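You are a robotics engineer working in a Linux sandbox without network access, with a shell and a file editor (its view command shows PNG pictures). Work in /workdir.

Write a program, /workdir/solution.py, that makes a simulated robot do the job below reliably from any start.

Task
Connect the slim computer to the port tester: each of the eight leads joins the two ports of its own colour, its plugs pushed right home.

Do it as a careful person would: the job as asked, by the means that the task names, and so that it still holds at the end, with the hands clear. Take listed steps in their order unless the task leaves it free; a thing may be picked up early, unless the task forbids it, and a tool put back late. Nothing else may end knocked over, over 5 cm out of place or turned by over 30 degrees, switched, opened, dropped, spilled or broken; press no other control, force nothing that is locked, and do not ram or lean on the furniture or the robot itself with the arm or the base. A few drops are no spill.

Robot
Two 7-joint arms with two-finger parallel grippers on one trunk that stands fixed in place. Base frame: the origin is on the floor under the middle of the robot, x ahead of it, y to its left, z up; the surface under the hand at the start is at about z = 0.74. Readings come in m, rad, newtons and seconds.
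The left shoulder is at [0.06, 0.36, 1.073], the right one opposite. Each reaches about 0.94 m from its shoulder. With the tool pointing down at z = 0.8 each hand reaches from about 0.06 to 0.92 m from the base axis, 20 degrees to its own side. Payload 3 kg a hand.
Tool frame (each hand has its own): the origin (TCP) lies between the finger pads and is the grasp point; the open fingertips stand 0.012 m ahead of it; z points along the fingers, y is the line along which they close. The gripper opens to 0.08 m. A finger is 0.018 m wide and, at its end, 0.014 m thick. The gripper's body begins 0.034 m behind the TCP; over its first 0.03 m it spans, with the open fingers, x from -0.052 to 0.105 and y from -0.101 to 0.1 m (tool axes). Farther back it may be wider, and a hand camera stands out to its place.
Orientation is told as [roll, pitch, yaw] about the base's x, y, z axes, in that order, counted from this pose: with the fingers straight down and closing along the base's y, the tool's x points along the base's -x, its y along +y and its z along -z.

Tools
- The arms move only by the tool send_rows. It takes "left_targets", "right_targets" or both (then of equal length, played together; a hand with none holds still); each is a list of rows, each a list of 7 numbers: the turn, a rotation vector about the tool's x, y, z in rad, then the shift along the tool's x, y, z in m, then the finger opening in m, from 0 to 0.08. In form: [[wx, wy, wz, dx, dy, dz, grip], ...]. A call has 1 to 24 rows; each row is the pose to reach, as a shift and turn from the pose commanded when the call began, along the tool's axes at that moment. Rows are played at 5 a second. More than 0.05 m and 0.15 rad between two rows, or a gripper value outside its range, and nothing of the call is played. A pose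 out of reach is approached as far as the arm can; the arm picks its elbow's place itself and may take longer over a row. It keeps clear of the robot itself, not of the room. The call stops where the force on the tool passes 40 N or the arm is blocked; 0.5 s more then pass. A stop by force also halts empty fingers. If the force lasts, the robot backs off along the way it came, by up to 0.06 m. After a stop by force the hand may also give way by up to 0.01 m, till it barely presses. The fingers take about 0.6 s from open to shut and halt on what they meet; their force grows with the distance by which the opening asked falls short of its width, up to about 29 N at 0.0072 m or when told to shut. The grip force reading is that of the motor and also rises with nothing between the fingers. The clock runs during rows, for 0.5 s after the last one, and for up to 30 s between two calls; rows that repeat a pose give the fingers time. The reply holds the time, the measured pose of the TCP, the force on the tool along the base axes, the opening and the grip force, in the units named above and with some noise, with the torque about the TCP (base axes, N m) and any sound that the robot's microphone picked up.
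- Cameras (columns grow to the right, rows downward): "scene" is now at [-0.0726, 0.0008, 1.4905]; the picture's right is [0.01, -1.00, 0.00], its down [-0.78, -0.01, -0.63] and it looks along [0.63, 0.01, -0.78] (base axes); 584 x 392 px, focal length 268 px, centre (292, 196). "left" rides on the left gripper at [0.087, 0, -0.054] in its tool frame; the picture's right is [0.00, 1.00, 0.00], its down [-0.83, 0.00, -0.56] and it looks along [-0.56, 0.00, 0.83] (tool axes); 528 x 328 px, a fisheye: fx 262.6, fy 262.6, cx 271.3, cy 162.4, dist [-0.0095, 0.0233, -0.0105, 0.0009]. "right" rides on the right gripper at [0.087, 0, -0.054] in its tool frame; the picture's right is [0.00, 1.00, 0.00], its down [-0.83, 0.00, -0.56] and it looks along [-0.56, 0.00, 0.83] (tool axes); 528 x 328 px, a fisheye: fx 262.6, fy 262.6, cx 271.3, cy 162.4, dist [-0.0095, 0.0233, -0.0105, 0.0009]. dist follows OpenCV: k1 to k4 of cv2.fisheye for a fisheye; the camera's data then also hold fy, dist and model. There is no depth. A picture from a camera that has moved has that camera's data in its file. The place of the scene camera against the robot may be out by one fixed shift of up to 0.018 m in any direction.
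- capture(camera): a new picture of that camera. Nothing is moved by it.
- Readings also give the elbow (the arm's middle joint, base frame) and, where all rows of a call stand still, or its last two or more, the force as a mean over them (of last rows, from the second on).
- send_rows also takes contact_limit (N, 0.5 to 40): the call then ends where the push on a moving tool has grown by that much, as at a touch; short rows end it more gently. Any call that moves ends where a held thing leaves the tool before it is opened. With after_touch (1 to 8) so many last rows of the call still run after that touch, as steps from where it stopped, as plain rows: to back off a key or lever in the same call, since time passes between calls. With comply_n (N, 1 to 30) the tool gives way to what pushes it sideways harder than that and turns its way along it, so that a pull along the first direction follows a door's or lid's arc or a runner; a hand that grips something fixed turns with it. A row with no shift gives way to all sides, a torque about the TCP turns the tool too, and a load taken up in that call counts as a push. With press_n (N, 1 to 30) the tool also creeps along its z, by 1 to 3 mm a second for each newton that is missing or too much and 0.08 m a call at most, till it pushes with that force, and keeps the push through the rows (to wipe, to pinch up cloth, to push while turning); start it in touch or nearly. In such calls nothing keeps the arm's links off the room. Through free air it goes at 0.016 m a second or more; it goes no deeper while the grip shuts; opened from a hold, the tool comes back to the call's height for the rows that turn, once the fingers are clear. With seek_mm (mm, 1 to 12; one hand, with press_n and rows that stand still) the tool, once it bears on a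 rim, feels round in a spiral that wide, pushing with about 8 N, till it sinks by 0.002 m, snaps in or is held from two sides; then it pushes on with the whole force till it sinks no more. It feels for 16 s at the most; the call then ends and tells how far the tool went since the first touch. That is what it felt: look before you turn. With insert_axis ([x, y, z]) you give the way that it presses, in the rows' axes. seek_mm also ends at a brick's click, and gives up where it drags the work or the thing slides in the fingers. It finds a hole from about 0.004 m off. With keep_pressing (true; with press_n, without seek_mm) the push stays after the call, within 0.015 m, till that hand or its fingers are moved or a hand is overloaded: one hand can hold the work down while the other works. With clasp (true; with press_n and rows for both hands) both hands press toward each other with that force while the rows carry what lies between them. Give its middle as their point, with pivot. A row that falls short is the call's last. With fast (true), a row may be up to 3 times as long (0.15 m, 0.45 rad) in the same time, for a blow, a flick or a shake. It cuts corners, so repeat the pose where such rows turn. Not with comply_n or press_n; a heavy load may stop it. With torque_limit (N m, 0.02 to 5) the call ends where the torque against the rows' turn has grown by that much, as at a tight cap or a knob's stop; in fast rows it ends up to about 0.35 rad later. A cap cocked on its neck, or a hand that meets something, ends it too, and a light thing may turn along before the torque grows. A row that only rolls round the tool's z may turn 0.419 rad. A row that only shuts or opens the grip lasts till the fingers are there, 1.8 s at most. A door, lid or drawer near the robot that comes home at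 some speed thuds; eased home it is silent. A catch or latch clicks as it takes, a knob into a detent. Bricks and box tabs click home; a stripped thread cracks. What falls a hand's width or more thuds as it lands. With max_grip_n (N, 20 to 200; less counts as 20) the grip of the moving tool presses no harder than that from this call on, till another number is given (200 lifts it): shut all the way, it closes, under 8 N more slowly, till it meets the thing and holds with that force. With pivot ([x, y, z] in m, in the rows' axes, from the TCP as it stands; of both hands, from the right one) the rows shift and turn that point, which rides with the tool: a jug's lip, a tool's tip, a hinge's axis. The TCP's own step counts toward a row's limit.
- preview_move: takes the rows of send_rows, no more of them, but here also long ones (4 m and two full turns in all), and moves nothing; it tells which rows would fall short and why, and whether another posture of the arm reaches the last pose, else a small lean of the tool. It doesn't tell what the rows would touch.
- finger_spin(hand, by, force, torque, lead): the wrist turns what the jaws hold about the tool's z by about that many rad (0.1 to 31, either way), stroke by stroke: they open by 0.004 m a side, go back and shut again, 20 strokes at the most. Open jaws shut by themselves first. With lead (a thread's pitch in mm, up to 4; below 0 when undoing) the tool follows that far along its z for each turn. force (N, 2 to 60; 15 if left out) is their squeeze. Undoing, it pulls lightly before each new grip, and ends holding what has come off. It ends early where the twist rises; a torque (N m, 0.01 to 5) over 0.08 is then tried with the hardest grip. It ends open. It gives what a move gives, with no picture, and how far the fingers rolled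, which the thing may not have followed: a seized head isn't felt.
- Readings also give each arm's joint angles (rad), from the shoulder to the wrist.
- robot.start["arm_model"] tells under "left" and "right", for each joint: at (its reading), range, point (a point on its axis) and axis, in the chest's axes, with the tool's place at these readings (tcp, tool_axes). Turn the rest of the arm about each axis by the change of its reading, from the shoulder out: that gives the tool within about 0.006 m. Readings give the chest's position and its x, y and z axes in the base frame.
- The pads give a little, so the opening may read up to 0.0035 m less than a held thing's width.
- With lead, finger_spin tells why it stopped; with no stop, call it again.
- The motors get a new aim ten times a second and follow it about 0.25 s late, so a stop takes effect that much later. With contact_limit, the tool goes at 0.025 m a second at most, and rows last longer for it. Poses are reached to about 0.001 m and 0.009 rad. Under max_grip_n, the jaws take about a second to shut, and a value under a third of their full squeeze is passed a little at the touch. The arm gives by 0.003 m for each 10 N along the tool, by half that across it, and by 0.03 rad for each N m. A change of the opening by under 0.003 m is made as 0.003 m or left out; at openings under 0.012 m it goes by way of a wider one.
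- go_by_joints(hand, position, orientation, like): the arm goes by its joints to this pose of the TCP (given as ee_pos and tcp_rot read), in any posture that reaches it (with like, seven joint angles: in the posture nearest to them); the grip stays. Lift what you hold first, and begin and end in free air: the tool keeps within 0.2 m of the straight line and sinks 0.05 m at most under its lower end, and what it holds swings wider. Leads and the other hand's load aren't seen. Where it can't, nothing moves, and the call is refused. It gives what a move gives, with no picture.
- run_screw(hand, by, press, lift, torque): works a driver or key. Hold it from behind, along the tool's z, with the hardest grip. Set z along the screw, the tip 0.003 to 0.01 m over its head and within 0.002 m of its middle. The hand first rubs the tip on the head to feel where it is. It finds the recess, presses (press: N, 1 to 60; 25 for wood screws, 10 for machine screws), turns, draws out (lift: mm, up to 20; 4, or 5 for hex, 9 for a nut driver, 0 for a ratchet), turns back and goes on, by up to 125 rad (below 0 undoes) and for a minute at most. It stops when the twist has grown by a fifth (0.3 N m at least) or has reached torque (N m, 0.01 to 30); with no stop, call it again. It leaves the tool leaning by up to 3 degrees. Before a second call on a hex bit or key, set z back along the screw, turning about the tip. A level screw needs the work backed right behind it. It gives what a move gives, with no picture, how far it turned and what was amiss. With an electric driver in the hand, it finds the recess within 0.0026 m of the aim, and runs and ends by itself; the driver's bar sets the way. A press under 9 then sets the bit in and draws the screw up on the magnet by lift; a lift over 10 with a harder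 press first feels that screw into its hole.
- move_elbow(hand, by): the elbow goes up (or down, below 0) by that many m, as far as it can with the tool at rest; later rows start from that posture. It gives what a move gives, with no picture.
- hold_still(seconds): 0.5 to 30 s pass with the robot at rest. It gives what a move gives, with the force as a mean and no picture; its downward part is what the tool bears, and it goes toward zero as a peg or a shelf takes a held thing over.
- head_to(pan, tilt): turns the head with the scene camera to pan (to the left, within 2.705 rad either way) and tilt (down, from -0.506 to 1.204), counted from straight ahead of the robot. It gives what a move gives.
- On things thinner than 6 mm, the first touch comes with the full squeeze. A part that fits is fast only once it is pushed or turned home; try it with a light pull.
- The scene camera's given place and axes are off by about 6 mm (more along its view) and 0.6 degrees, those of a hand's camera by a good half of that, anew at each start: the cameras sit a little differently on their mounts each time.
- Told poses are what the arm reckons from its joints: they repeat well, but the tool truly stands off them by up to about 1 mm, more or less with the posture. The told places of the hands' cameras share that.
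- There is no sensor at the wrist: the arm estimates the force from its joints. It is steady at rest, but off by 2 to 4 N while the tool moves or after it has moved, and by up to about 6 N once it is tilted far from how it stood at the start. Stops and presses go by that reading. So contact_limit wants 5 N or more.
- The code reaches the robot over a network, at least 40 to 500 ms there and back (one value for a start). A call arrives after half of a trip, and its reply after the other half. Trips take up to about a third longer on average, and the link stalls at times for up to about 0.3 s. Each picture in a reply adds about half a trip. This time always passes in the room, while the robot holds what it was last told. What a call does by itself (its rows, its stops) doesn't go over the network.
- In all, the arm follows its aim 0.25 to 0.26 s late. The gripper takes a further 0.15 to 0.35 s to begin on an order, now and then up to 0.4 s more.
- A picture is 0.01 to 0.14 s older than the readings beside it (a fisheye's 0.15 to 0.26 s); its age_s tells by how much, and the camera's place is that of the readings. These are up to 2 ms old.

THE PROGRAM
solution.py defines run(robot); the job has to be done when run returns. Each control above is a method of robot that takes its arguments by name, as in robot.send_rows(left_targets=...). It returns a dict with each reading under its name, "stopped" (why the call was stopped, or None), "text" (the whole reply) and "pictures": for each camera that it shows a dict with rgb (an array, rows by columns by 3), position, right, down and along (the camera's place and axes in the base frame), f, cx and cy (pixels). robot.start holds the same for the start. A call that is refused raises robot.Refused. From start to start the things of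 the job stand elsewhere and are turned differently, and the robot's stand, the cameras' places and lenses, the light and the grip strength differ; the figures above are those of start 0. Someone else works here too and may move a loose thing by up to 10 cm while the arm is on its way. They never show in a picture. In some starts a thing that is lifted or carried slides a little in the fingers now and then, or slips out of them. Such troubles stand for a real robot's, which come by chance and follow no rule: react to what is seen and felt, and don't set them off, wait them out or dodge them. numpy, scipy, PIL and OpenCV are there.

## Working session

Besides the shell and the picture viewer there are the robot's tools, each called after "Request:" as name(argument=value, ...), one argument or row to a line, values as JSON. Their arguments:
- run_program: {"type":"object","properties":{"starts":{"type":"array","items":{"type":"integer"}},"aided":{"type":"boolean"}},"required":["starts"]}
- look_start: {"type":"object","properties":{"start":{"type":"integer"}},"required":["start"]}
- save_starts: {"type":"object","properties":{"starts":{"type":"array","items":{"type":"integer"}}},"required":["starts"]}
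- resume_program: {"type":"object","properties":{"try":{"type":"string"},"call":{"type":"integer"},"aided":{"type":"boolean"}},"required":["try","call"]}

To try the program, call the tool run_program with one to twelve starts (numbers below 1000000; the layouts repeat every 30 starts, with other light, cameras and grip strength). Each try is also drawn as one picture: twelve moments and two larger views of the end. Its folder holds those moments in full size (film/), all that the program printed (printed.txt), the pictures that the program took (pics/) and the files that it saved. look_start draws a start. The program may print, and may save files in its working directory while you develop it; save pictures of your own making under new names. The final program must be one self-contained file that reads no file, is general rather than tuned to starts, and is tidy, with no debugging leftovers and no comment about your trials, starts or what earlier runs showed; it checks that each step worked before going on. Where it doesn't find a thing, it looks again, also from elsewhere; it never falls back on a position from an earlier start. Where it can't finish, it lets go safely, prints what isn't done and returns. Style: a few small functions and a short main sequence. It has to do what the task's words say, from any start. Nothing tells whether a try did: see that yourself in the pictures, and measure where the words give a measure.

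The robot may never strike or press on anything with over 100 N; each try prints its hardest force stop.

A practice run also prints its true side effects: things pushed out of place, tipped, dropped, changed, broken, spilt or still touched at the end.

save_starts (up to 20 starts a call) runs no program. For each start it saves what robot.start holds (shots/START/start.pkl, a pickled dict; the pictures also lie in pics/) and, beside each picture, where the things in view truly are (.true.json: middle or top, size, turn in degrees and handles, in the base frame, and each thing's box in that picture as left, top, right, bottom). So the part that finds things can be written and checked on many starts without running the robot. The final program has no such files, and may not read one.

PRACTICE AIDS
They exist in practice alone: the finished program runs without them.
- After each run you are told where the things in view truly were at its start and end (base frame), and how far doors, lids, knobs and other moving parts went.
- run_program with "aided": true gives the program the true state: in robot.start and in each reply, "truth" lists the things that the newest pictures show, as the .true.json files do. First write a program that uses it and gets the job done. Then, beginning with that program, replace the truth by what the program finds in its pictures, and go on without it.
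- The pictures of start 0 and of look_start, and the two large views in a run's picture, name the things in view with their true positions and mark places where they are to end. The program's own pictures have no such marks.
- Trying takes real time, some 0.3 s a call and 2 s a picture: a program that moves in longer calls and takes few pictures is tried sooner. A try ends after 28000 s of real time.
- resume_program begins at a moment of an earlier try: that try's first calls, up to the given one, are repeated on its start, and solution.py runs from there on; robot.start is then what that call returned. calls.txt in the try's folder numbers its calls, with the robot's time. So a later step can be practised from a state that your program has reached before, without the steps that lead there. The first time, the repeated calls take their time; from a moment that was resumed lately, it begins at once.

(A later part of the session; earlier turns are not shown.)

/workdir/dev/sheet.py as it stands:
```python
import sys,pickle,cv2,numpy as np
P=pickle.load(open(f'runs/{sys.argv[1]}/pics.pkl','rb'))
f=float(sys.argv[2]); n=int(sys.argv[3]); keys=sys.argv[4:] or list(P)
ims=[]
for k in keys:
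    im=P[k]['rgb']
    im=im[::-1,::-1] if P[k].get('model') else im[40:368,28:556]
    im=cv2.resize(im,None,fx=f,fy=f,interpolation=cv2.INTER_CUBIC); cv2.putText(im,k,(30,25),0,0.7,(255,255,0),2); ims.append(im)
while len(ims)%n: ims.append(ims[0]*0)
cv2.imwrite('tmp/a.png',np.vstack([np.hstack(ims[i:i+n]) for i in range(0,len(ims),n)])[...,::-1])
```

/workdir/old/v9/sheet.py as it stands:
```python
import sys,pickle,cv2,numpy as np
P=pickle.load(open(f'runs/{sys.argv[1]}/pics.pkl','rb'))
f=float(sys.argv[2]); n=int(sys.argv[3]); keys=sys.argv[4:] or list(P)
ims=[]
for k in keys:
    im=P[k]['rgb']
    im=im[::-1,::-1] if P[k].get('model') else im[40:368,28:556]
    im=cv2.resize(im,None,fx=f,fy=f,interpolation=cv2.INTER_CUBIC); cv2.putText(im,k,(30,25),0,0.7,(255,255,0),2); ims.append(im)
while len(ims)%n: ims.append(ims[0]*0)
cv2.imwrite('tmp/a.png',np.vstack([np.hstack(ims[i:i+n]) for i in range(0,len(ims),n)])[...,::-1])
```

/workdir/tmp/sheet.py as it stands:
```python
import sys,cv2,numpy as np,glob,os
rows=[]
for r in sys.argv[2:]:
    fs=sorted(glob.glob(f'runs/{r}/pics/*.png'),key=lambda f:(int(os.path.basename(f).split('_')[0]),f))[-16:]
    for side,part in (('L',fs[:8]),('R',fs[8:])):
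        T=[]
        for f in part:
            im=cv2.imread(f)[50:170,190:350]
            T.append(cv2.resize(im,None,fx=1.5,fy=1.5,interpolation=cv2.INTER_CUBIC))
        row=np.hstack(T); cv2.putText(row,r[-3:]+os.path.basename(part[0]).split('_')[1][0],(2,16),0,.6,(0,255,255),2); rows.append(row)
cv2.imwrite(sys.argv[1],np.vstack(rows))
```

View /workdir/tmp/s62a.png

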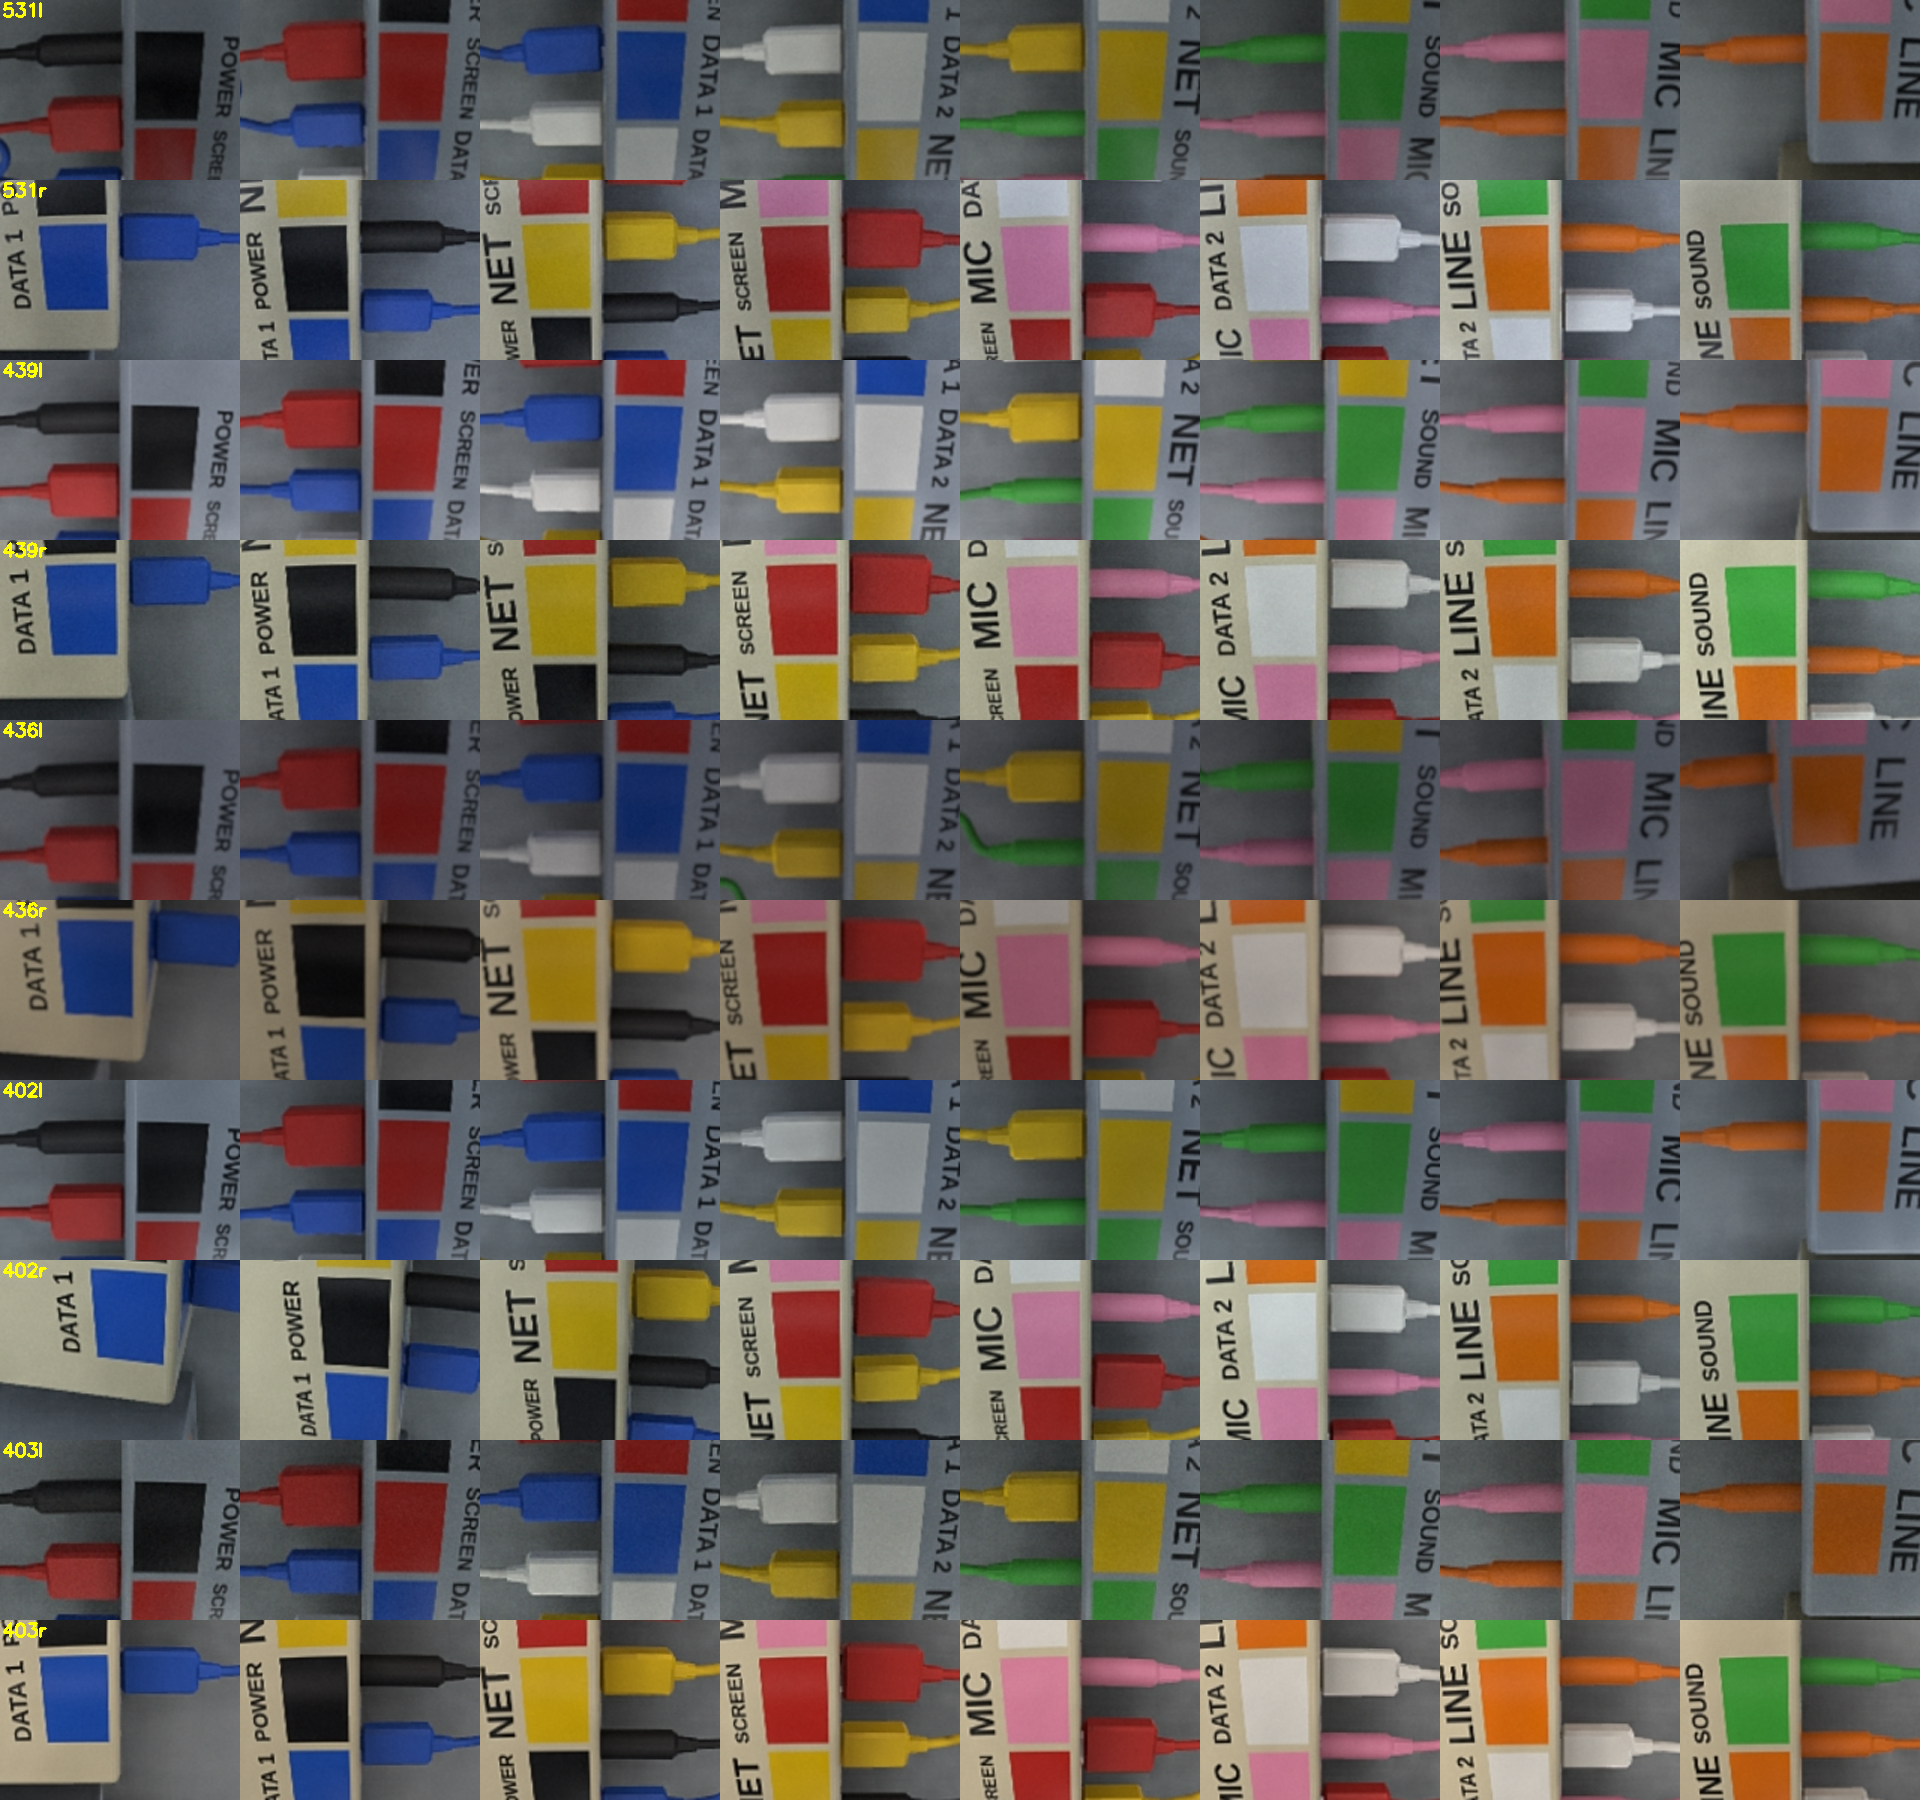

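View /workdir/tmp/s62b.png

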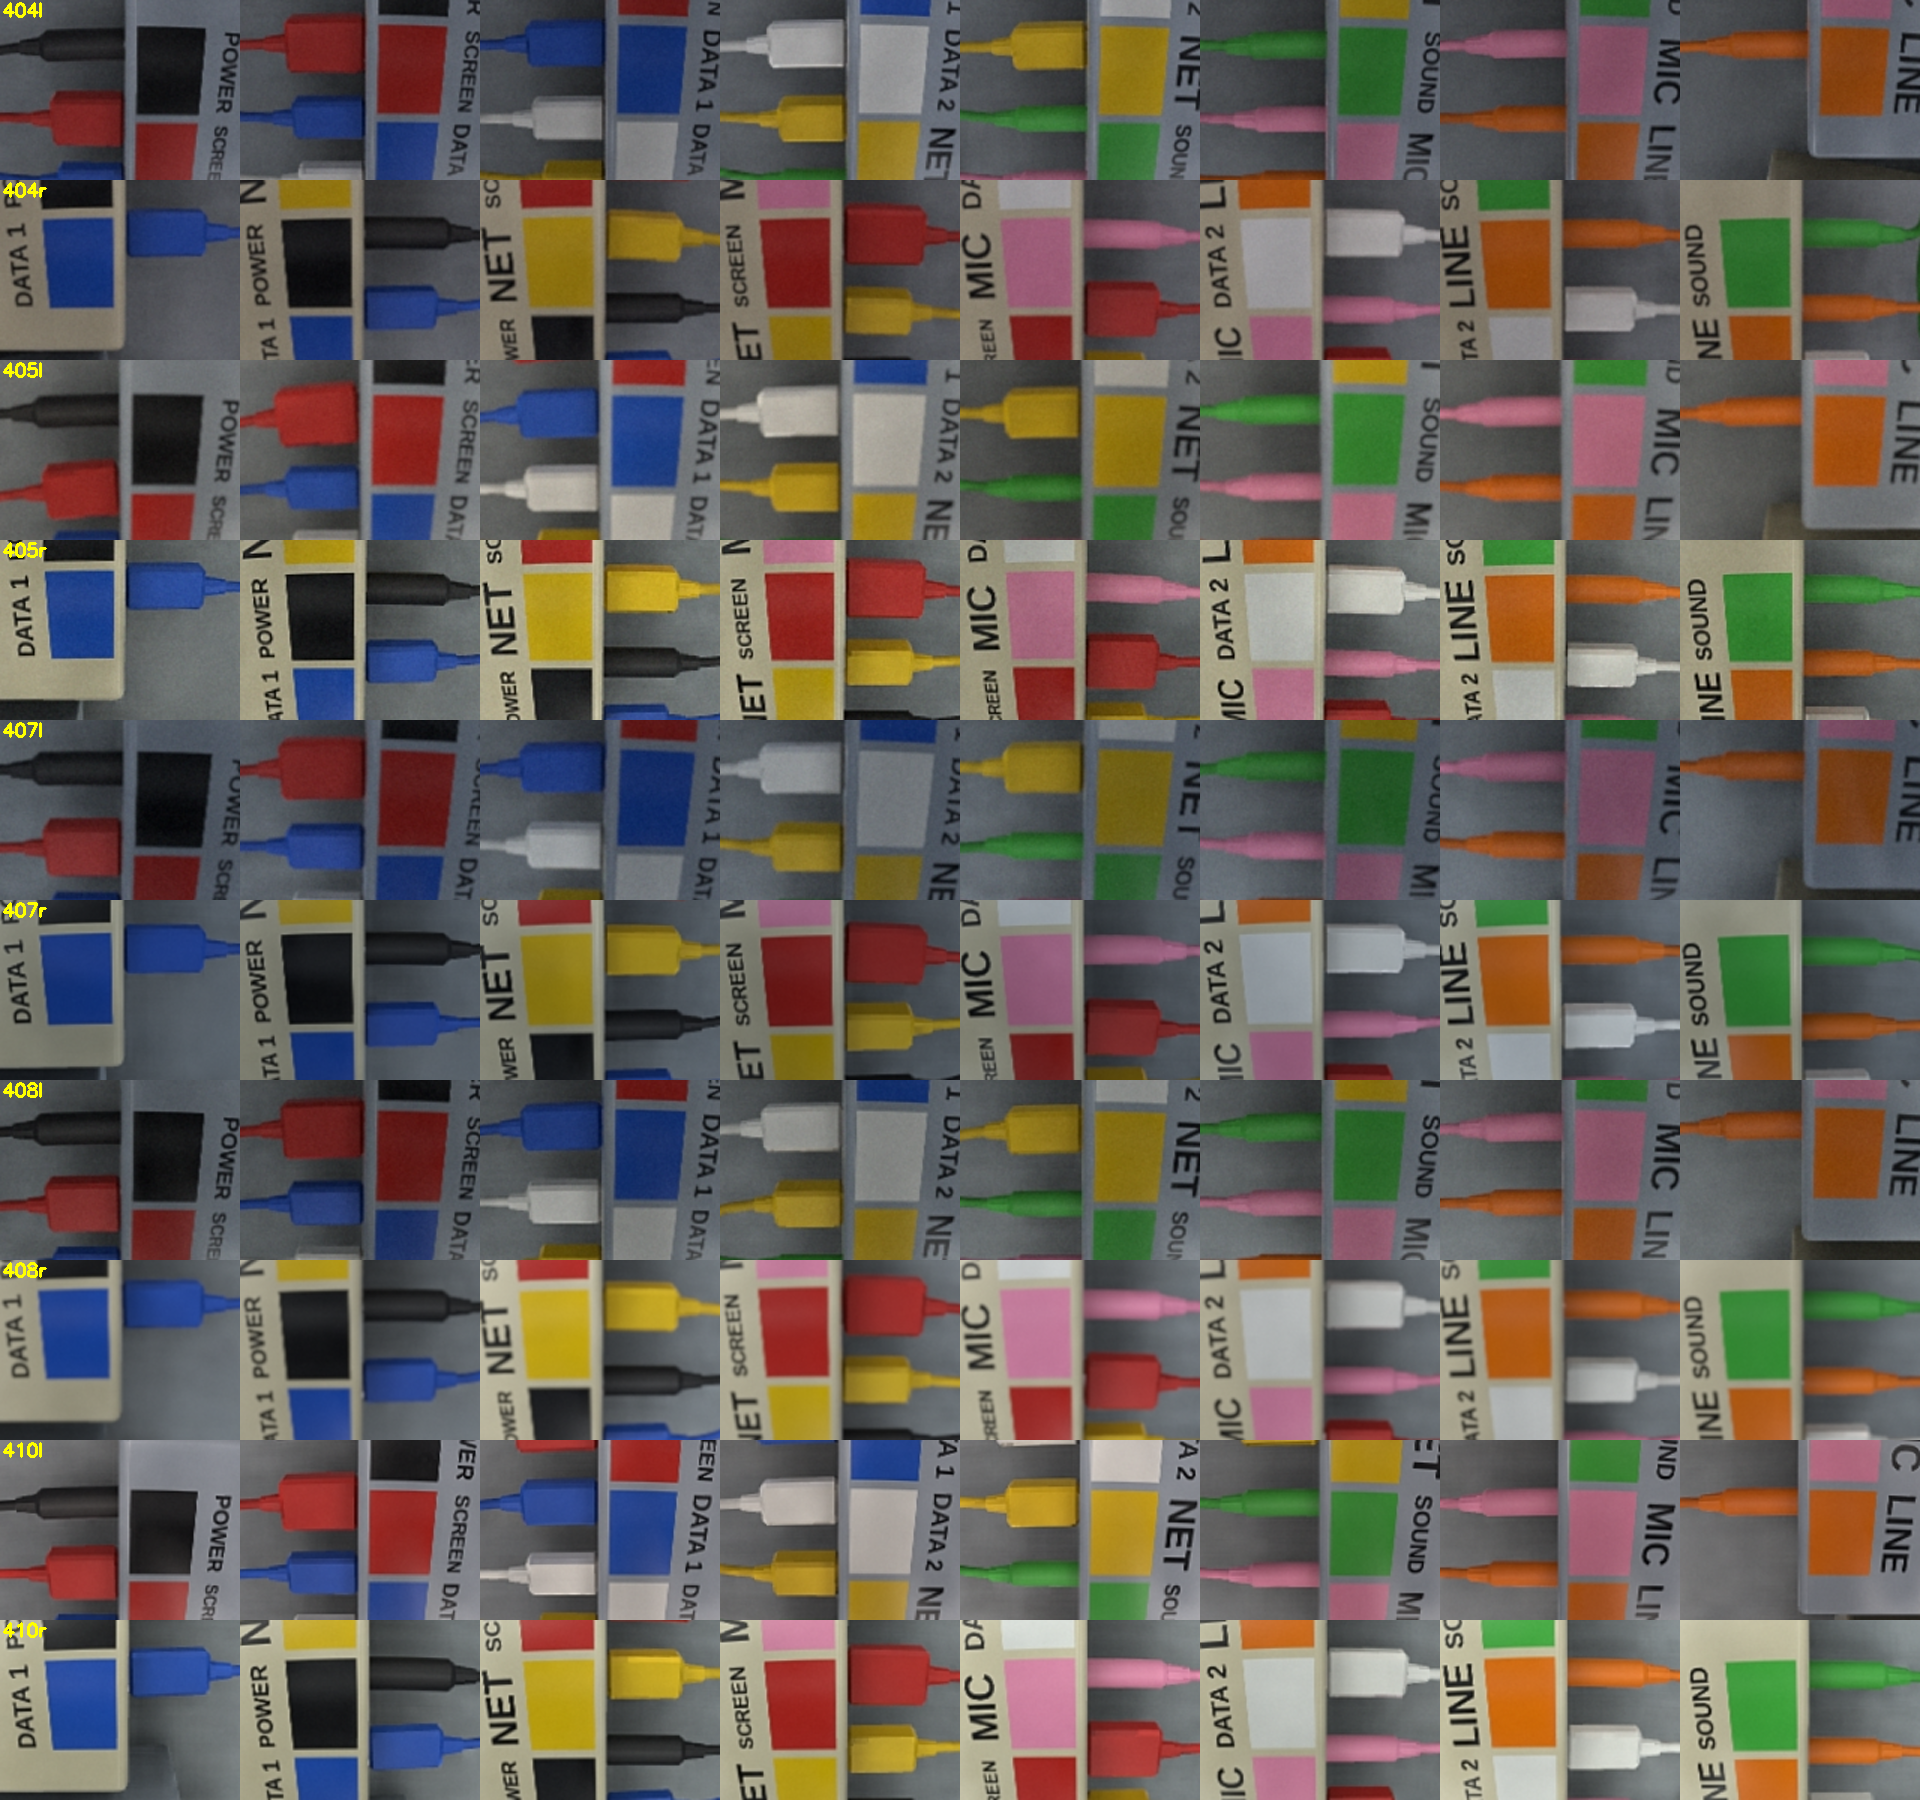

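Request:
run_program(
  starts=[421,424,442,446,413,414,415,417,418,419],
)

```text
start 421: the program ran to its end; ended at 2015 s after 889 calls; force stops 0; side effects: none; picture: runs/063_start421/film.png
truly, at the start (base frame, m): black test lead middle [0.495, 0.061, 0.743]; black test plug middle [0.48, 0.364, 0.746], turned 1.0 degrees; black test plug middle [0.505, -0.24, 0.746], turned -176.0 degrees; red test lead middle [0.559, 0.169, 0.742]; red test plug middle [0.548, 0.471, 0.745], turned 2.0 degrees; red test plug middle [0.572, -0.133, 0.745], turned -178.0 degrees; blue test lead middle [0.672, 0.026, 0.742]; blue test plug middle [0.667, 0.328, 0.744], turned 1.0 degrees; blue test plug middle [0.677, -0.276, 0.744], turned -179.0 degrees; white test lead middle [0.515, 0.132, 0.745]; white test plug middle [0.498, 0.432, 0.744], turned 1.0 degrees; white test plug middle [0.594, -0.151, 0.751], turned -151.0 degrees; yellow test lead middle [0.604, -0.022, 0.742]; yellow test plug middle [0.602, 0.282, 0.746], turned 0.0 degrees; yellow test plug middle [0.605, -0.325, 0.746], turned -180.0 degrees; green test lead middle [0.737, 0.115, 0.742]
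truly, at the end (base frame, m): black test lead middle [0.615, 0.119, 0.758]; black test plug middle [0.732, 0.312, 0.782], turned -83.0 degrees; black test plug middle [0.759, -0.005, 0.782], turned -90.0 degrees; red test lead middle [0.617, 0.099, 0.757]; red test plug middle [0.736, 0.283, 0.782], turned -83.0 degrees; red test plug middle [0.759, -0.064, 0.782], turned -92.0 degrees; blue test lead middle [0.655, 0.082, 0.755]; blue test plug middle [0.74, 0.253, 0.782], turned -83.0 degrees; blue test plug middle [0.759, 0.025, 0.782], turned -88.0 degrees; white test lead middle [0.619, 0.06, 0.76]; white test plug middle [0.743, 0.223, 0.782], turned -83.0 degrees; white test plug middle [0.759, -0.125, 0.782], turned -89.0 degrees; yellow test lead middle [0.631, 0.053, 0.756]; yellow test plug middle [0.75, 0.194, 0.782], turned -83.0 degrees; yellow test plug middle [0.762, -0.035, 0.782], turned -89.0 degrees; green test lead middle [0.651, 0.022, 0.759]

start 424: the program ran to its end; ended at 1684 s after 822 calls; force stops 0; side effects: none; picture: runs/063_start424/film.png
truly, at the start (base frame, m): black test lead middle [0.348, 0.062, 0.743]; black test plug middle [0.386, 0.362, 0.746], turned -5.0 degrees; black test plug middle [0.325, -0.24, 0.746], turned 174.0 degrees; red test lead middle [0.419, 0.159, 0.742]; red test plug middle [0.403, 0.461, 0.745], turned 3.0 degrees; red test plug middle [0.435, -0.143, 0.745], turned -177.0 degrees; blue test lead middle [0.533, 0.063, 0.743]; blue test plug middle [0.523, 0.363, 0.744], turned 0.0 degrees; blue test plug middle [0.532, -0.238, 0.744], turned -179.0 degrees; white test lead middle [0.365, 0.166, 0.742]; white test plug middle [0.361, 0.468, 0.744], turned 1.0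 degrees; white test plug middle [0.367, -0.136, 0.744], turned -179.0 degrees; yellow test lead middle [0.463, 0.03, 0.742]; yellow test plug middle [0.463, 0.333, 0.746], turned 0.0 degrees; yellow test plug middle [0.463, -0.274, 0.746], turned -180.0 degrees; green test lead middle [0.547, 0.177, 0.742]
truly, at the end (base frame, m): black test lead middle [0.48, 0.139, 0.76]; black test plug middle [0.61, 0.005, 0.782], turned 89.0 degrees; red test lead middle [0.483, 0.12, 0.756]; red test plug middle [0.609, 0.295, 0.782], turned -89.0 degrees; red test plug middle [0.61, -0.055, 0.782], turned -90.0 degrees; blue test lead middle [0.514, 0.092, 0.757]; blue test plug middle [0.61, 0.265, 0.782], turned -90.0 degrees; blue test plug middle [0.61, 0.034, 0.782], turned -89.0 degrees; white test lead middle [0.477, 0.068, 0.759]; white test plug middle [0.61, 0.235, 0.782], turned -90.0 degrees; white test plug middle [0.61, -0.115, 0.782], turned -90.0 degrees; yellow test lead middle [0.493, 0.056, 0.756]; yellow test plug middle [0.613, 0.205, 0.782], turned -90.0 degrees; yellow test plug middle [0.613, -0.025, 0.782], turned -89.0 degrees; green test lead middle [0.508, 0.021, 0.754]; green test plug middle [0.612, 0.175, 0.782], turned -90.0 degrees

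start 442: the program ran to its end; ended at 2160 s after 908 calls; force stops 0; side effects: none; picture: runs/063_start442/film.png
truly, at the start (base frame, m): black test lead middle [0.435, -0.053, 0.742]; black test plug middle [0.445, 0.25, 0.746], turned -2.0 degrees; black test plug middle [0.425, -0.357, 0.746], turned 178.0 degrees; red test lead middle [0.517, 0.053, 0.743]; red test plug middle [0.521, 0.354, 0.745], turned 1.0 degrees; red test plug middle [0.446, -0.23, 0.755], turned 144.0 degrees; blue test lead middle [0.619, 0.021, 0.742]; blue test plug middle [0.617, 0.324, 0.744], turned 0.0 degrees; blue test plug middle [0.621, -0.281, 0.744], turned -180.0 degrees; white test lead middle [0.471, 0.082, 0.742]; white test plug middle [0.487, 0.384, 0.744], turned -3.0 degrees; white test plug middle [0.455, -0.22, 0.744], turned 177.0 degrees; yellow test lead middle [0.57, 0.035, 0.742]; yellow test plug middle [0.56, 0.338, 0.746], turned 2.0 degrees; yellow test plug middle [0.58, -0.268, 0.746], turned -178.0 degrees; green test lead middle [0.715, 0.129, 0.743]
truly, at the end (base frame, m): black test lead middle [0.579, 0.101, 0.756]; black test plug middle [0.702, 0.29, 0.782], turned -88.0 degrees; black test plug middle [0.709, -0.055, 0.782], turned -90.0 degrees; red test lead middle [0.58, 0.061, 0.757]; red test plug middle [0.704, 0.26, 0.782], turned -88.0 degrees; red test plug middle [0.71, -0.114, 0.782], turned -91.0 degrees; blue test lead middle [0.599, 0.101, 0.756]; blue test plug middle [0.705, 0.23, 0.783], turned -88.0 degrees; blue test plug middle [0.71, -0.025, 0.782], turned -90.0 degrees; white test lead middle [0.58, 0.026, 0.762]; white test plug middle [0.706, 0.2, 0.782], turned -88.0 degrees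; white test plug middle [0.71, -0.174, 0.781], turned -90.0 degrees; yellow test lead middle [0.597, 0.032, 0.761]; yellow test plug middle [0.71, 0.17, 0.782], turned -88.0 degrees; yellow test plug middle [0.713, -0.085, 0.782], turned -89.0 degrees; green test lead middle [0.631, -0.014, 0.759]

start 446: the program ran to its end; ended at 1890 s after 868 calls; force stops 0; side effects: none; picture: runs/063_start446/film.png
truly, at the start (base frame, m): black test lead middle [0.485, -0.035, 0.743]; black test plug middle [0.495, 0.266, 0.746], turned -2.0 degrees; black test plug middle [0.495, -0.338, 0.746], turned -179.0 degrees; red test lead middle [0.554, 0.04, 0.742]; red test plug middle [0.535, 0.342, 0.745], turned 5.0 degrees; red test plug middle [0.542, -0.26, 0.745], turned 169.0 degrees; blue test lead middle [0.661, -0.068, 0.742]; blue test plug middle [0.677, 0.234, 0.744], turned -3.0 degrees; blue test plug middle [0.646, -0.37, 0.744], turned 177.0 degrees; white test lead middle [0.498, 0.038, 0.742]; white test plug middle [0.475, 0.338, 0.744], turned 2.0 degrees; white test plug middle [0.512, -0.262, 0.744], turned -179.0 degrees; yellow test lead middle [0.604, -0.061, 0.744]; yellow test plug middle [0.572, 0.239, 0.748], turned 16.0 degrees; yellow test plug middle [0.608, -0.364, 0.746], turned -180.0 degrees; green test lead middle [0.695, 0.034, 0.742]
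truly, at the end (base frame, m): black test lead middle [0.614, 0.027, 0.758]; black test plug middle [0.743, 0.215, 0.782], turned -92.0 degrees; black test plug middle [0.746, -0.112, 0.783], turned -95.0 degrees; red test lead middle [0.62, 0.006, 0.755]; red test plug middle [0.743, 0.186, 0.782], turned -92.0 degrees; red test plug middle [0.742, -0.172, 0.782], turned -94.0 degrees; blue test lead middle [0.658, -0.03, 0.754]; blue test plug middle [0.742, 0.155, 0.782], turned -92.0 degrees; blue test plug middle [0.748, -0.081, 0.782], turned -97.0 degrees; white test lead middle [0.609, -0.044, 0.758]; white test plug middle [0.741, 0.125, 0.782], turned -91.0 degrees; white test plug middle [0.738, -0.232, 0.782], turned -94.0 degrees; yellow test lead middle [0.621, -0.053, 0.755]; yellow test plug middle [0.743, 0.095, 0.782], turned -92.0 degrees; yellow test plug middle [0.747, -0.143, 0.782], turned -92.0 degrees; green test lead middle [0.649, -0.072, 0.755]

start 413: the program ran to its end; ended at 2185 s after 928 calls; force stops 0; side effects: none; picture: runs/063_start413/film.png
truly, at the start (base frame, m): black test lead middle [0.414, 0.027, 0.743]; black test plug middle [0.387, 0.328, 0.746], turned 5.0 degrees; black test plug middle [0.44, -0.275, 0.746], turned -175.0 degrees; red test lead middle [0.511, 0.197, 0.743]; red test plug middle [0.561, 0.494, 0.745], turned -5.0 degrees; red test plug middle [0.452, -0.097, 0.746], turned 157.0 degrees; blue test lead middle [0.548, 0.073, 0.743]; blue test plug middle [0.56, 0.374, 0.744], turned 1.0 degrees; blue test plug middle [0.559, -0.227, 0.744], turned -180.0 degrees; white test lead middle [0.424, 0.179, 0.742]; white test plug middle [0.43, 0.481, 0.744], turned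 -1.0 degrees; white test plug middle [0.415, -0.124, 0.744], turned 176.0 degrees; yellow test lead middle [0.524, 0.099, 0.743]; yellow test plug middle [0.519, 0.402, 0.746], turned 2.0 degrees; yellow test plug middle [0.524, -0.204, 0.746], turned -180.0 degrees; green test lead middle [0.609, 0.117, 0.742]
truly, at the end (base frame, m): black test lead middle [0.516, 0.19, 0.755]; black test plug middle [0.641, 0.377, 0.782], turned -87.0 degrees; black test plug middle [0.654, 0.053, 0.782], turned -91.0 degrees; red test lead middle [0.545, 0.132, 0.757]; red test plug middle [0.643, 0.347, 0.782], turned -87.0 degrees; red test plug middle [0.653, -0.006, 0.782], turned -94.0 degrees; blue test lead middle [0.576, 0.134, 0.752]; blue test plug middle [0.644, 0.317, 0.782], turned -88.0 degrees; blue test plug middle [0.655, 0.083, 0.782], turned -92.0 degrees; white test lead middle [0.518, 0.113, 0.756]; white test plug middle [0.646, 0.287, 0.782], turned -88.0 degrees; white test plug middle [0.652, -0.067, 0.781], turned -90.0 degrees; yellow test lead middle [0.546, 0.117, 0.754]; yellow test plug middle [0.65, 0.257, 0.782], turned -89.0 degrees; yellow test plug middle [0.657, 0.022, 0.782], turned -89.0 degrees; green test lead middle [0.538, 0.081, 0.754]

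start 414: the program ran to its end; ended at 2016 s after 975 calls; force stops 0; side effects: none; picture: runs/063_start414/film.png
truly, at the start (base frame, m): black test lead middle [0.386, 0.038, 0.742]; black test plug middle [0.392, 0.341, 0.746], turned -1.0 degrees; black test plug middle [0.381, -0.266, 0.746], turned 179.0 degrees; red test lead middle [0.435, 0.171, 0.742]; red test plug middle [0.404, 0.469, 0.745], turned 8.0 degrees; red test plug middle [0.475, -0.127, 0.745], turned -172.0 degrees; blue test lead middle [0.6, 0.033, 0.743]; blue test plug middle [0.564, 0.324, 0.744], turned -5.0 degrees; blue test plug middle [0.607, -0.262, 0.744], turned -176.0 degrees; white test lead middle [0.454, 0.17, 0.743]; white test plug middle [0.49, 0.464, 0.744], turned -6.0 degrees; white test plug middle [0.421, -0.123, 0.744], turned -175.0 degrees; yellow test lead middle [0.506, -0.012, 0.742]; yellow test plug middle [0.494, 0.291, 0.746], turned 2.0 degrees; yellow test plug middle [0.516, -0.316, 0.746], turned -178.0 degrees; green test lead middle [0.579, 0.139, 0.742]
truly, at the end (base frame, m): black test lead middle [0.505, 0.143, 0.757]; black test plug middle [0.645, 0.002, 0.781], turned -90.0 degrees; red test lead middle [0.524, 0.11, 0.755]; red test plug middle [0.623, 0.305, 0.782], turned -93.0 degrees; red test plug middle [0.645, -0.057, 0.782], turned -91.0 degrees; blue test lead middle [0.578, 0.09, 0.753]; blue test plug middle [0.622, 0.275, 0.782], turned -93.0 degrees; blue test plug middle [0.646, 0.033, 0.782], turned -92.0 degrees; white test lead middle [0.511, 0.082, 0.759]; white test plug middle [0.62, 0.245, 0.782], turned -93.0 degrees; white test plug middle [0.645, -0.117, 0.782], turned -91.0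 degrees; yellow test lead middle [0.527, 0.058, 0.752]; yellow test plug middle [0.621, 0.215, 0.782], turned -93.0 degrees; yellow test plug middle [0.648, -0.028, 0.782], turned -90.0 degrees; green test lead middle [0.54, 0.045, 0.758]; green test plug middle [0.619, 0.185, 0.782], turned -93.0 degrees

start 415: the program ran to its end; ended at 2217 s after 1095 calls; force stops 0; side effects: none; picture: runs/063_start415/film.png
truly, at the start (base frame, m): black test lead middle [0.412, -0.06, 0.742]; black test plug middle [0.41, 0.244, 0.746], turned 0.0 degrees; black test plug middle [0.414, -0.364, 0.746], turned -180.0 degrees; red test lead middle [0.573, -0.073, 0.742]; red test plug middle [0.562, 0.229, 0.745], turned 3.0 degrees; red test plug middle [0.585, -0.376, 0.745], turned -178.0 degrees; blue test lead middle [0.619, -0.122, 0.742]; blue test plug middle [0.61, 0.18, 0.744], turned 2.0 degrees; blue test plug middle [0.629, -0.424, 0.744], turned -178.0 degrees; white test lead middle [0.496, -0.053, 0.743]; white test plug middle [0.493, 0.245, 0.744], turned 9.0 degrees; white test plug middle [0.472, -0.352, 0.744], turned 178.0 degrees; yellow test lead middle [0.558, -0.153, 0.743]; yellow test plug middle [0.494, 0.138, 0.75], turned 27.0 degrees; yellow test plug middle [0.571, -0.455, 0.746], turned -179.0 degrees; green test lead middle [0.675, 0.0, 0.742]
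truly, at the end (base frame, m): black test lead middle [0.557, 0.004, 0.757]; black test plug middle [0.686, 0.197, 0.782], turned -86.0 degrees; black test plug middle [0.689, -0.14, 0.782], turned -91.0 degrees; red test lead middle [0.58, -0.047, 0.753]; red test plug middle [0.689, 0.167, 0.782], turned -85.0 degrees; red test plug middle [0.688, -0.2, 0.782], turned -91.0 degrees; blue test lead middle [0.576, -0.041, 0.756]; blue test plug middle [0.691, 0.138, 0.782], turned -86.0 degrees; blue test plug middle [0.69, -0.11, 0.782], turned -91.0 degrees; white test lead middle [0.562, -0.069, 0.756]; white test plug middle [0.693, 0.108, 0.782], turned -86.0 degrees; white test plug middle [0.687, -0.26, 0.782], turned -91.0 degrees; yellow test lead middle [0.586, -0.094, 0.758]; yellow test plug middle [0.698, 0.078, 0.782], turned -86.0 degrees; yellow test plug middle [0.692, -0.17, 0.782], turned -92.0 degrees; green test lead middle [0.588, -0.1, 0.754]

start 417: the program ran to its end; ended at 1833 s after 823 calls; force stops 0; side effects: none; picture: runs/063_start417/film.png
truly, at the start (base frame, m): black test lead middle [0.287, 0.019, 0.732]; black test plug middle [0.339, 0.3, 0.746], turned -27.0 degrees; black test plug middle [0.336, -0.272, 0.746], turned -161.0 degrees; red test lead middle [0.417, 0.088, 0.743]; red test plug middle [0.415, 0.39, 0.745], turned 2.0 degrees; red test plug middle [0.383, -0.21, 0.748], turned 163.0 degrees; blue test lead middle [0.54, -0.076, 0.742]; blue test plug middle [0.569, 0.222, 0.744], turned -18.0 degrees; blue test plug middle [0.544, -0.378, 0.744], turned -178.0 degrees; white test lead middle [0.337, 0.136, 0.742]; white test plug middle [0.322, 0.438, 0.744], turned 3.0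 degrees; white test plug middle [0.351, -0.165, 0.744], turned 177.0 degrees; yellow test lead middle [0.444, -0.039, 0.742]; yellow test plug middle [0.461, 0.264, 0.746], turned -3.0 degrees; yellow test plug middle [0.426, -0.342, 0.746], turned 177.0 degrees; green test lead middle [0.5, 0.127, 0.744]
truly, at the end (base frame, m): black test lead middle [0.456, 0.086, 0.763]; black test plug middle [0.595, -0.044, 0.782], turned -98.0 degrees; red test lead middle [0.462, 0.051, 0.76]; red test plug middle [0.57, 0.249, 0.782], turned -91.0 degrees; red test plug middle [0.588, -0.103, 0.783], turned -97.0 degrees; blue test lead middle [0.452, 0.051, 0.757]; blue test plug middle [0.57, 0.219, 0.782], turned -89.0 degrees; blue test plug middle [0.599, -0.014, 0.782], turned -96.0 degrees; white test lead middle [0.442, 0.019, 0.758]; white test plug middle [0.57, 0.189, 0.782], turned -89.0 degrees; white test plug middle [0.581, -0.163, 0.782], turned -98.0 degrees; yellow test lead middle [0.469, 0.021, 0.754]; yellow test plug middle [0.574, 0.159, 0.782], turned -90.0 degrees; yellow test plug middle [0.595, -0.074, 0.782], turned -97.0 degrees; green test lead middle [0.468, -0.03, 0.753]; green test plug middle [0.574, 0.129, 0.782], turned -89.0 degrees

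start 418: the program ran to its end; ended at 1979 s after 995 calls; force stops 0; side effects: none; picture: runs/063_start418/film.png
truly, at the start (base frame, m): black test lead middle [0.513, 0.078, 0.742]; black test plug middle [0.512, 0.382, 0.746], turned 0.0 degrees; black test plug middle [0.513, -0.226, 0.746], turned -180.0 degrees; red test lead middle [0.624, 0.11, 0.742]; red test plug middle [0.619, 0.412, 0.745], turned 1.0 degrees; red test plug middle [0.629, -0.192, 0.745], turned -179.0 degrees; blue test lead middle [0.743, 0.007, 0.743]; blue test plug middle [0.787, 0.305, 0.744], turned -3.0 degrees; blue test plug middle [0.694, -0.291, 0.744], turned 172.0 degrees; white test lead middle [0.558, 0.174, 0.742]; white test plug middle [0.54, 0.476, 0.744], turned 3.0 degrees; white test plug middle [0.575, -0.128, 0.744], turned -177.0 degrees; yellow test lead middle [0.649, 0.038, 0.742]; yellow test plug middle [0.646, 0.341, 0.746], turned 1.0 degrees; yellow test plug middle [0.652, -0.266, 0.746], turned -179.0 degrees; green test lead middle [0.754, 0.042, 0.744]
truly, at the end (base frame, m): black test lead middle [0.661, 0.142, 0.758]; black test plug middle [0.809, 0.324, 0.782], turned -88.0 degrees; black test plug middle [0.778, -0.014, 0.782], turned -84.0 degrees; red test lead middle [0.672, 0.1, 0.757]; red test plug middle [0.81, 0.295, 0.782], turned -89.0 degrees; red test plug middle [0.784, -0.073, 0.782], turned -85.0 degrees; blue test lead middle [0.677, 0.093, 0.758]; blue test plug middle [0.81, 0.265, 0.782], turned -90.0 degrees; blue test plug middle [0.775, 0.016, 0.782], turned -84.0 degrees; white test lead middle [0.673, 0.051, 0.76]; white test plug middle [0.81, 0.235, 0.782], turned -90.0 degrees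; white test plug middle [0.79, -0.134, 0.782], turned -82.0 degrees; yellow test lead middle [0.667, 0.058, 0.752]; yellow test plug middle [0.812, 0.205, 0.782], turned -91.0 degrees; yellow test plug middle [0.784, -0.043, 0.782], turned -84.0 degrees; green test lead middle [0.682, 0.015, 0.758]

start 419: the program ran to its end; ended at 1779 s after 898 calls; force stops 0; side effects: none; picture: runs/063_start419/film.png
truly, at the start (base frame, m): black test lead middle [0.373, -0.112, 0.743]; black test plug middle [0.402, 0.176, 0.746], turned -12.0 degrees; black test plug middle [0.39, -0.408, 0.746], turned 180.0 degrees; red test lead middle [0.476, 0.013, 0.742]; red test plug middle [0.483, 0.315, 0.745], turned -1.0 degrees; red test plug middle [0.469, -0.29, 0.745], turned 179.0 degrees; blue test lead middle [0.598, -0.078, 0.742]; blue test plug middle [0.6, 0.222, 0.747], turned -11.0 degrees; blue test plug middle [0.618, -0.38, 0.744], turned -176.0 degrees; white test lead middle [0.389, 0.051, 0.742]; white test plug middle [0.365, 0.351, 0.744], turned 7.0 degrees; white test plug middle [0.416, -0.249, 0.744], turned -172.0 degrees; yellow test lead middle [0.522, -0.06, 0.742]; yellow test plug middle [0.519, 0.243, 0.746], turned 1.0 degrees; yellow test plug middle [0.525, -0.364, 0.746], turned -179.0 degrees; green test lead middle [0.616, 0.011, 0.742]
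truly, at the end (base frame, m): black test lead middle [0.499, 0.044, 0.757]; black test plug middle [0.618, 0.213, 0.782], turned -89.0 degrees; black test plug middle [0.659, -0.105, 0.782], turned -90.0 degrees; red test lead middle [0.515, 0.003, 0.757]; red test plug middle [0.619, 0.183, 0.782], turned -89.0 degrees; red test plug middle [0.66, -0.165, 0.782], turned -90.0 degrees; blue test lead middle [0.56, -0.035, 0.755]; blue test plug middle [0.62, 0.153, 0.782], turned -89.0 degrees; blue test plug middle [0.659, -0.075, 0.782], turned -90.0 degrees; white test lead middle [0.507, -0.05, 0.762]; white test plug middle [0.621, 0.123, 0.782], turned -89.0 degrees; white test plug middle [0.66, -0.225, 0.782], turned -90.0 degrees; yellow test lead middle [0.536, -0.049, 0.756]; yellow test plug middle [0.624, 0.094, 0.782], turned -89.0 degrees; yellow test plug middle [0.663, -0.135, 0.782], turned -88.0 degrees; green test lead middle [0.532, -0.085, 0.755]
```

```bash
cd /workdir; for s in 421 424 442 446 413 414 415 417 418 419; do echo "$s: [$(cat runs/063_start$s/printed.txt)]"; done; python3 tmp/sheet.py tmp/s63a.png 063_start421 063_start424 063_start442 063_start446 063_start413; python3 tmp/sheet.py tmp/s63b.png 063_start414 063_start415 063_start417 063_start418 063_start419; cmp solution.py old/final_b.py && echo same; grep -n -E "open\(|imwrite|imread|pickle|truth|note\(|dbg|start [0-9]" solution.py; grep -n "#" solution.py; head -30 solution.py; head -5 runs/063_start419/calls.txt
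```

```text
421: []
424: []
442: []
446: []
413: []
414: []
415: []
417: []
418: []
419: []
same
40:# ---------------------------------------------------------------- geometry
118:# ---------------------------------------------------------------- pictures
190:# ---------------------------------------------------------------- the two boxes
308:# ---------------------------------------------------------------- the leads
338:        rgb[(self.from_edge < 0.001) & (rgb.max(-1) < 0.95 * grey.max())] = grey  # the dark floor beyond the table
555:# ---------------------------------------------------------------- the hands
790:# ---------------------------------------------------------------- looking at the table
900:# ---------------------------------------------------------------- ways to get at a plug
1077:# ---------------------------------------------------------------- handling a plug
1080:THINNEST, ON_CABLE = 0.0045, 0.0015  # the least openings at which the fingers hold a plug, or its cable
1295:    if straight:  # a wrist this straight would flip over on the way
1407:# ---------------------------------------------------------------- the job
"""Join a computer and a port tester with eight colour-coded leads.

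Lengths are in metres and poses are 4 x 4 matrices in the base frame. A box's frame lies in
the middle of its row of ports, x into the box and z up. A plug's frame lies on its shoulder
(where the body meets the metal tip), x toward the tip: when it is home, it is the port's frame.
"""
from collections import Counter, namedtuple
from contextlib import suppress

import cv2
import numpy as np
from scipy.ndimage import gaussian_filter1d, percentile_filter
from scipy.optimize import linear_sum_assignment
from scipy.sparse.csgraph import dijkstra
from scipy.spatial import cKDTree
from scipy.spatial.transform import Rotation

TABLE, ROOM = 0.74, 0.44
PORT_HEIGHT, PORT_PITCH = 0.042, 0.03
BOX_WIDTH, BOX_DEPTH, TOP = 0.266, 0.16, 0.0301
PATCH_SIDE, PATCH_LOW, PATCH_HIGH, TAG_NEAR, TAG_FAR = 0.0136, -0.014, 0.023, 0.0032, 0.0223
RELIEF_WIDTH, CABLE, LEAD, SAG, TAUT = 0.006, 0.004, 0.56, 1.1e-4, 7
FINGER_THICK, FINGER_WIDE, FINGER_TIP, OPEN = 0.014, 0.018, 0.012, 0.08

Kind = namedtuple("Kind", "tint width height body tip round")
KINDS = {
    "black": Kind((0.34, 0.33, 0.33), 0.012, 0.012, 0.030, 0.010, True),
    "red": Kind((1.34, 0.42, 0.38), 0.020, 0.011, 0.028, 0.009, False),
    "blue": Kind((0.38, 0.63, 1.23), 0.016, 0.009, 0.028, 0.009, False),
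    "white": Kind((1.55, 1.49, 1.41), 0.016, 0.009, 0.028, 0.009, False),
1 2.9 s send_rows
2 5.2 s go_by_joints
3 7.2 s go_by_joints
4 9.7 s send_rows
5 9.8 s capture
```

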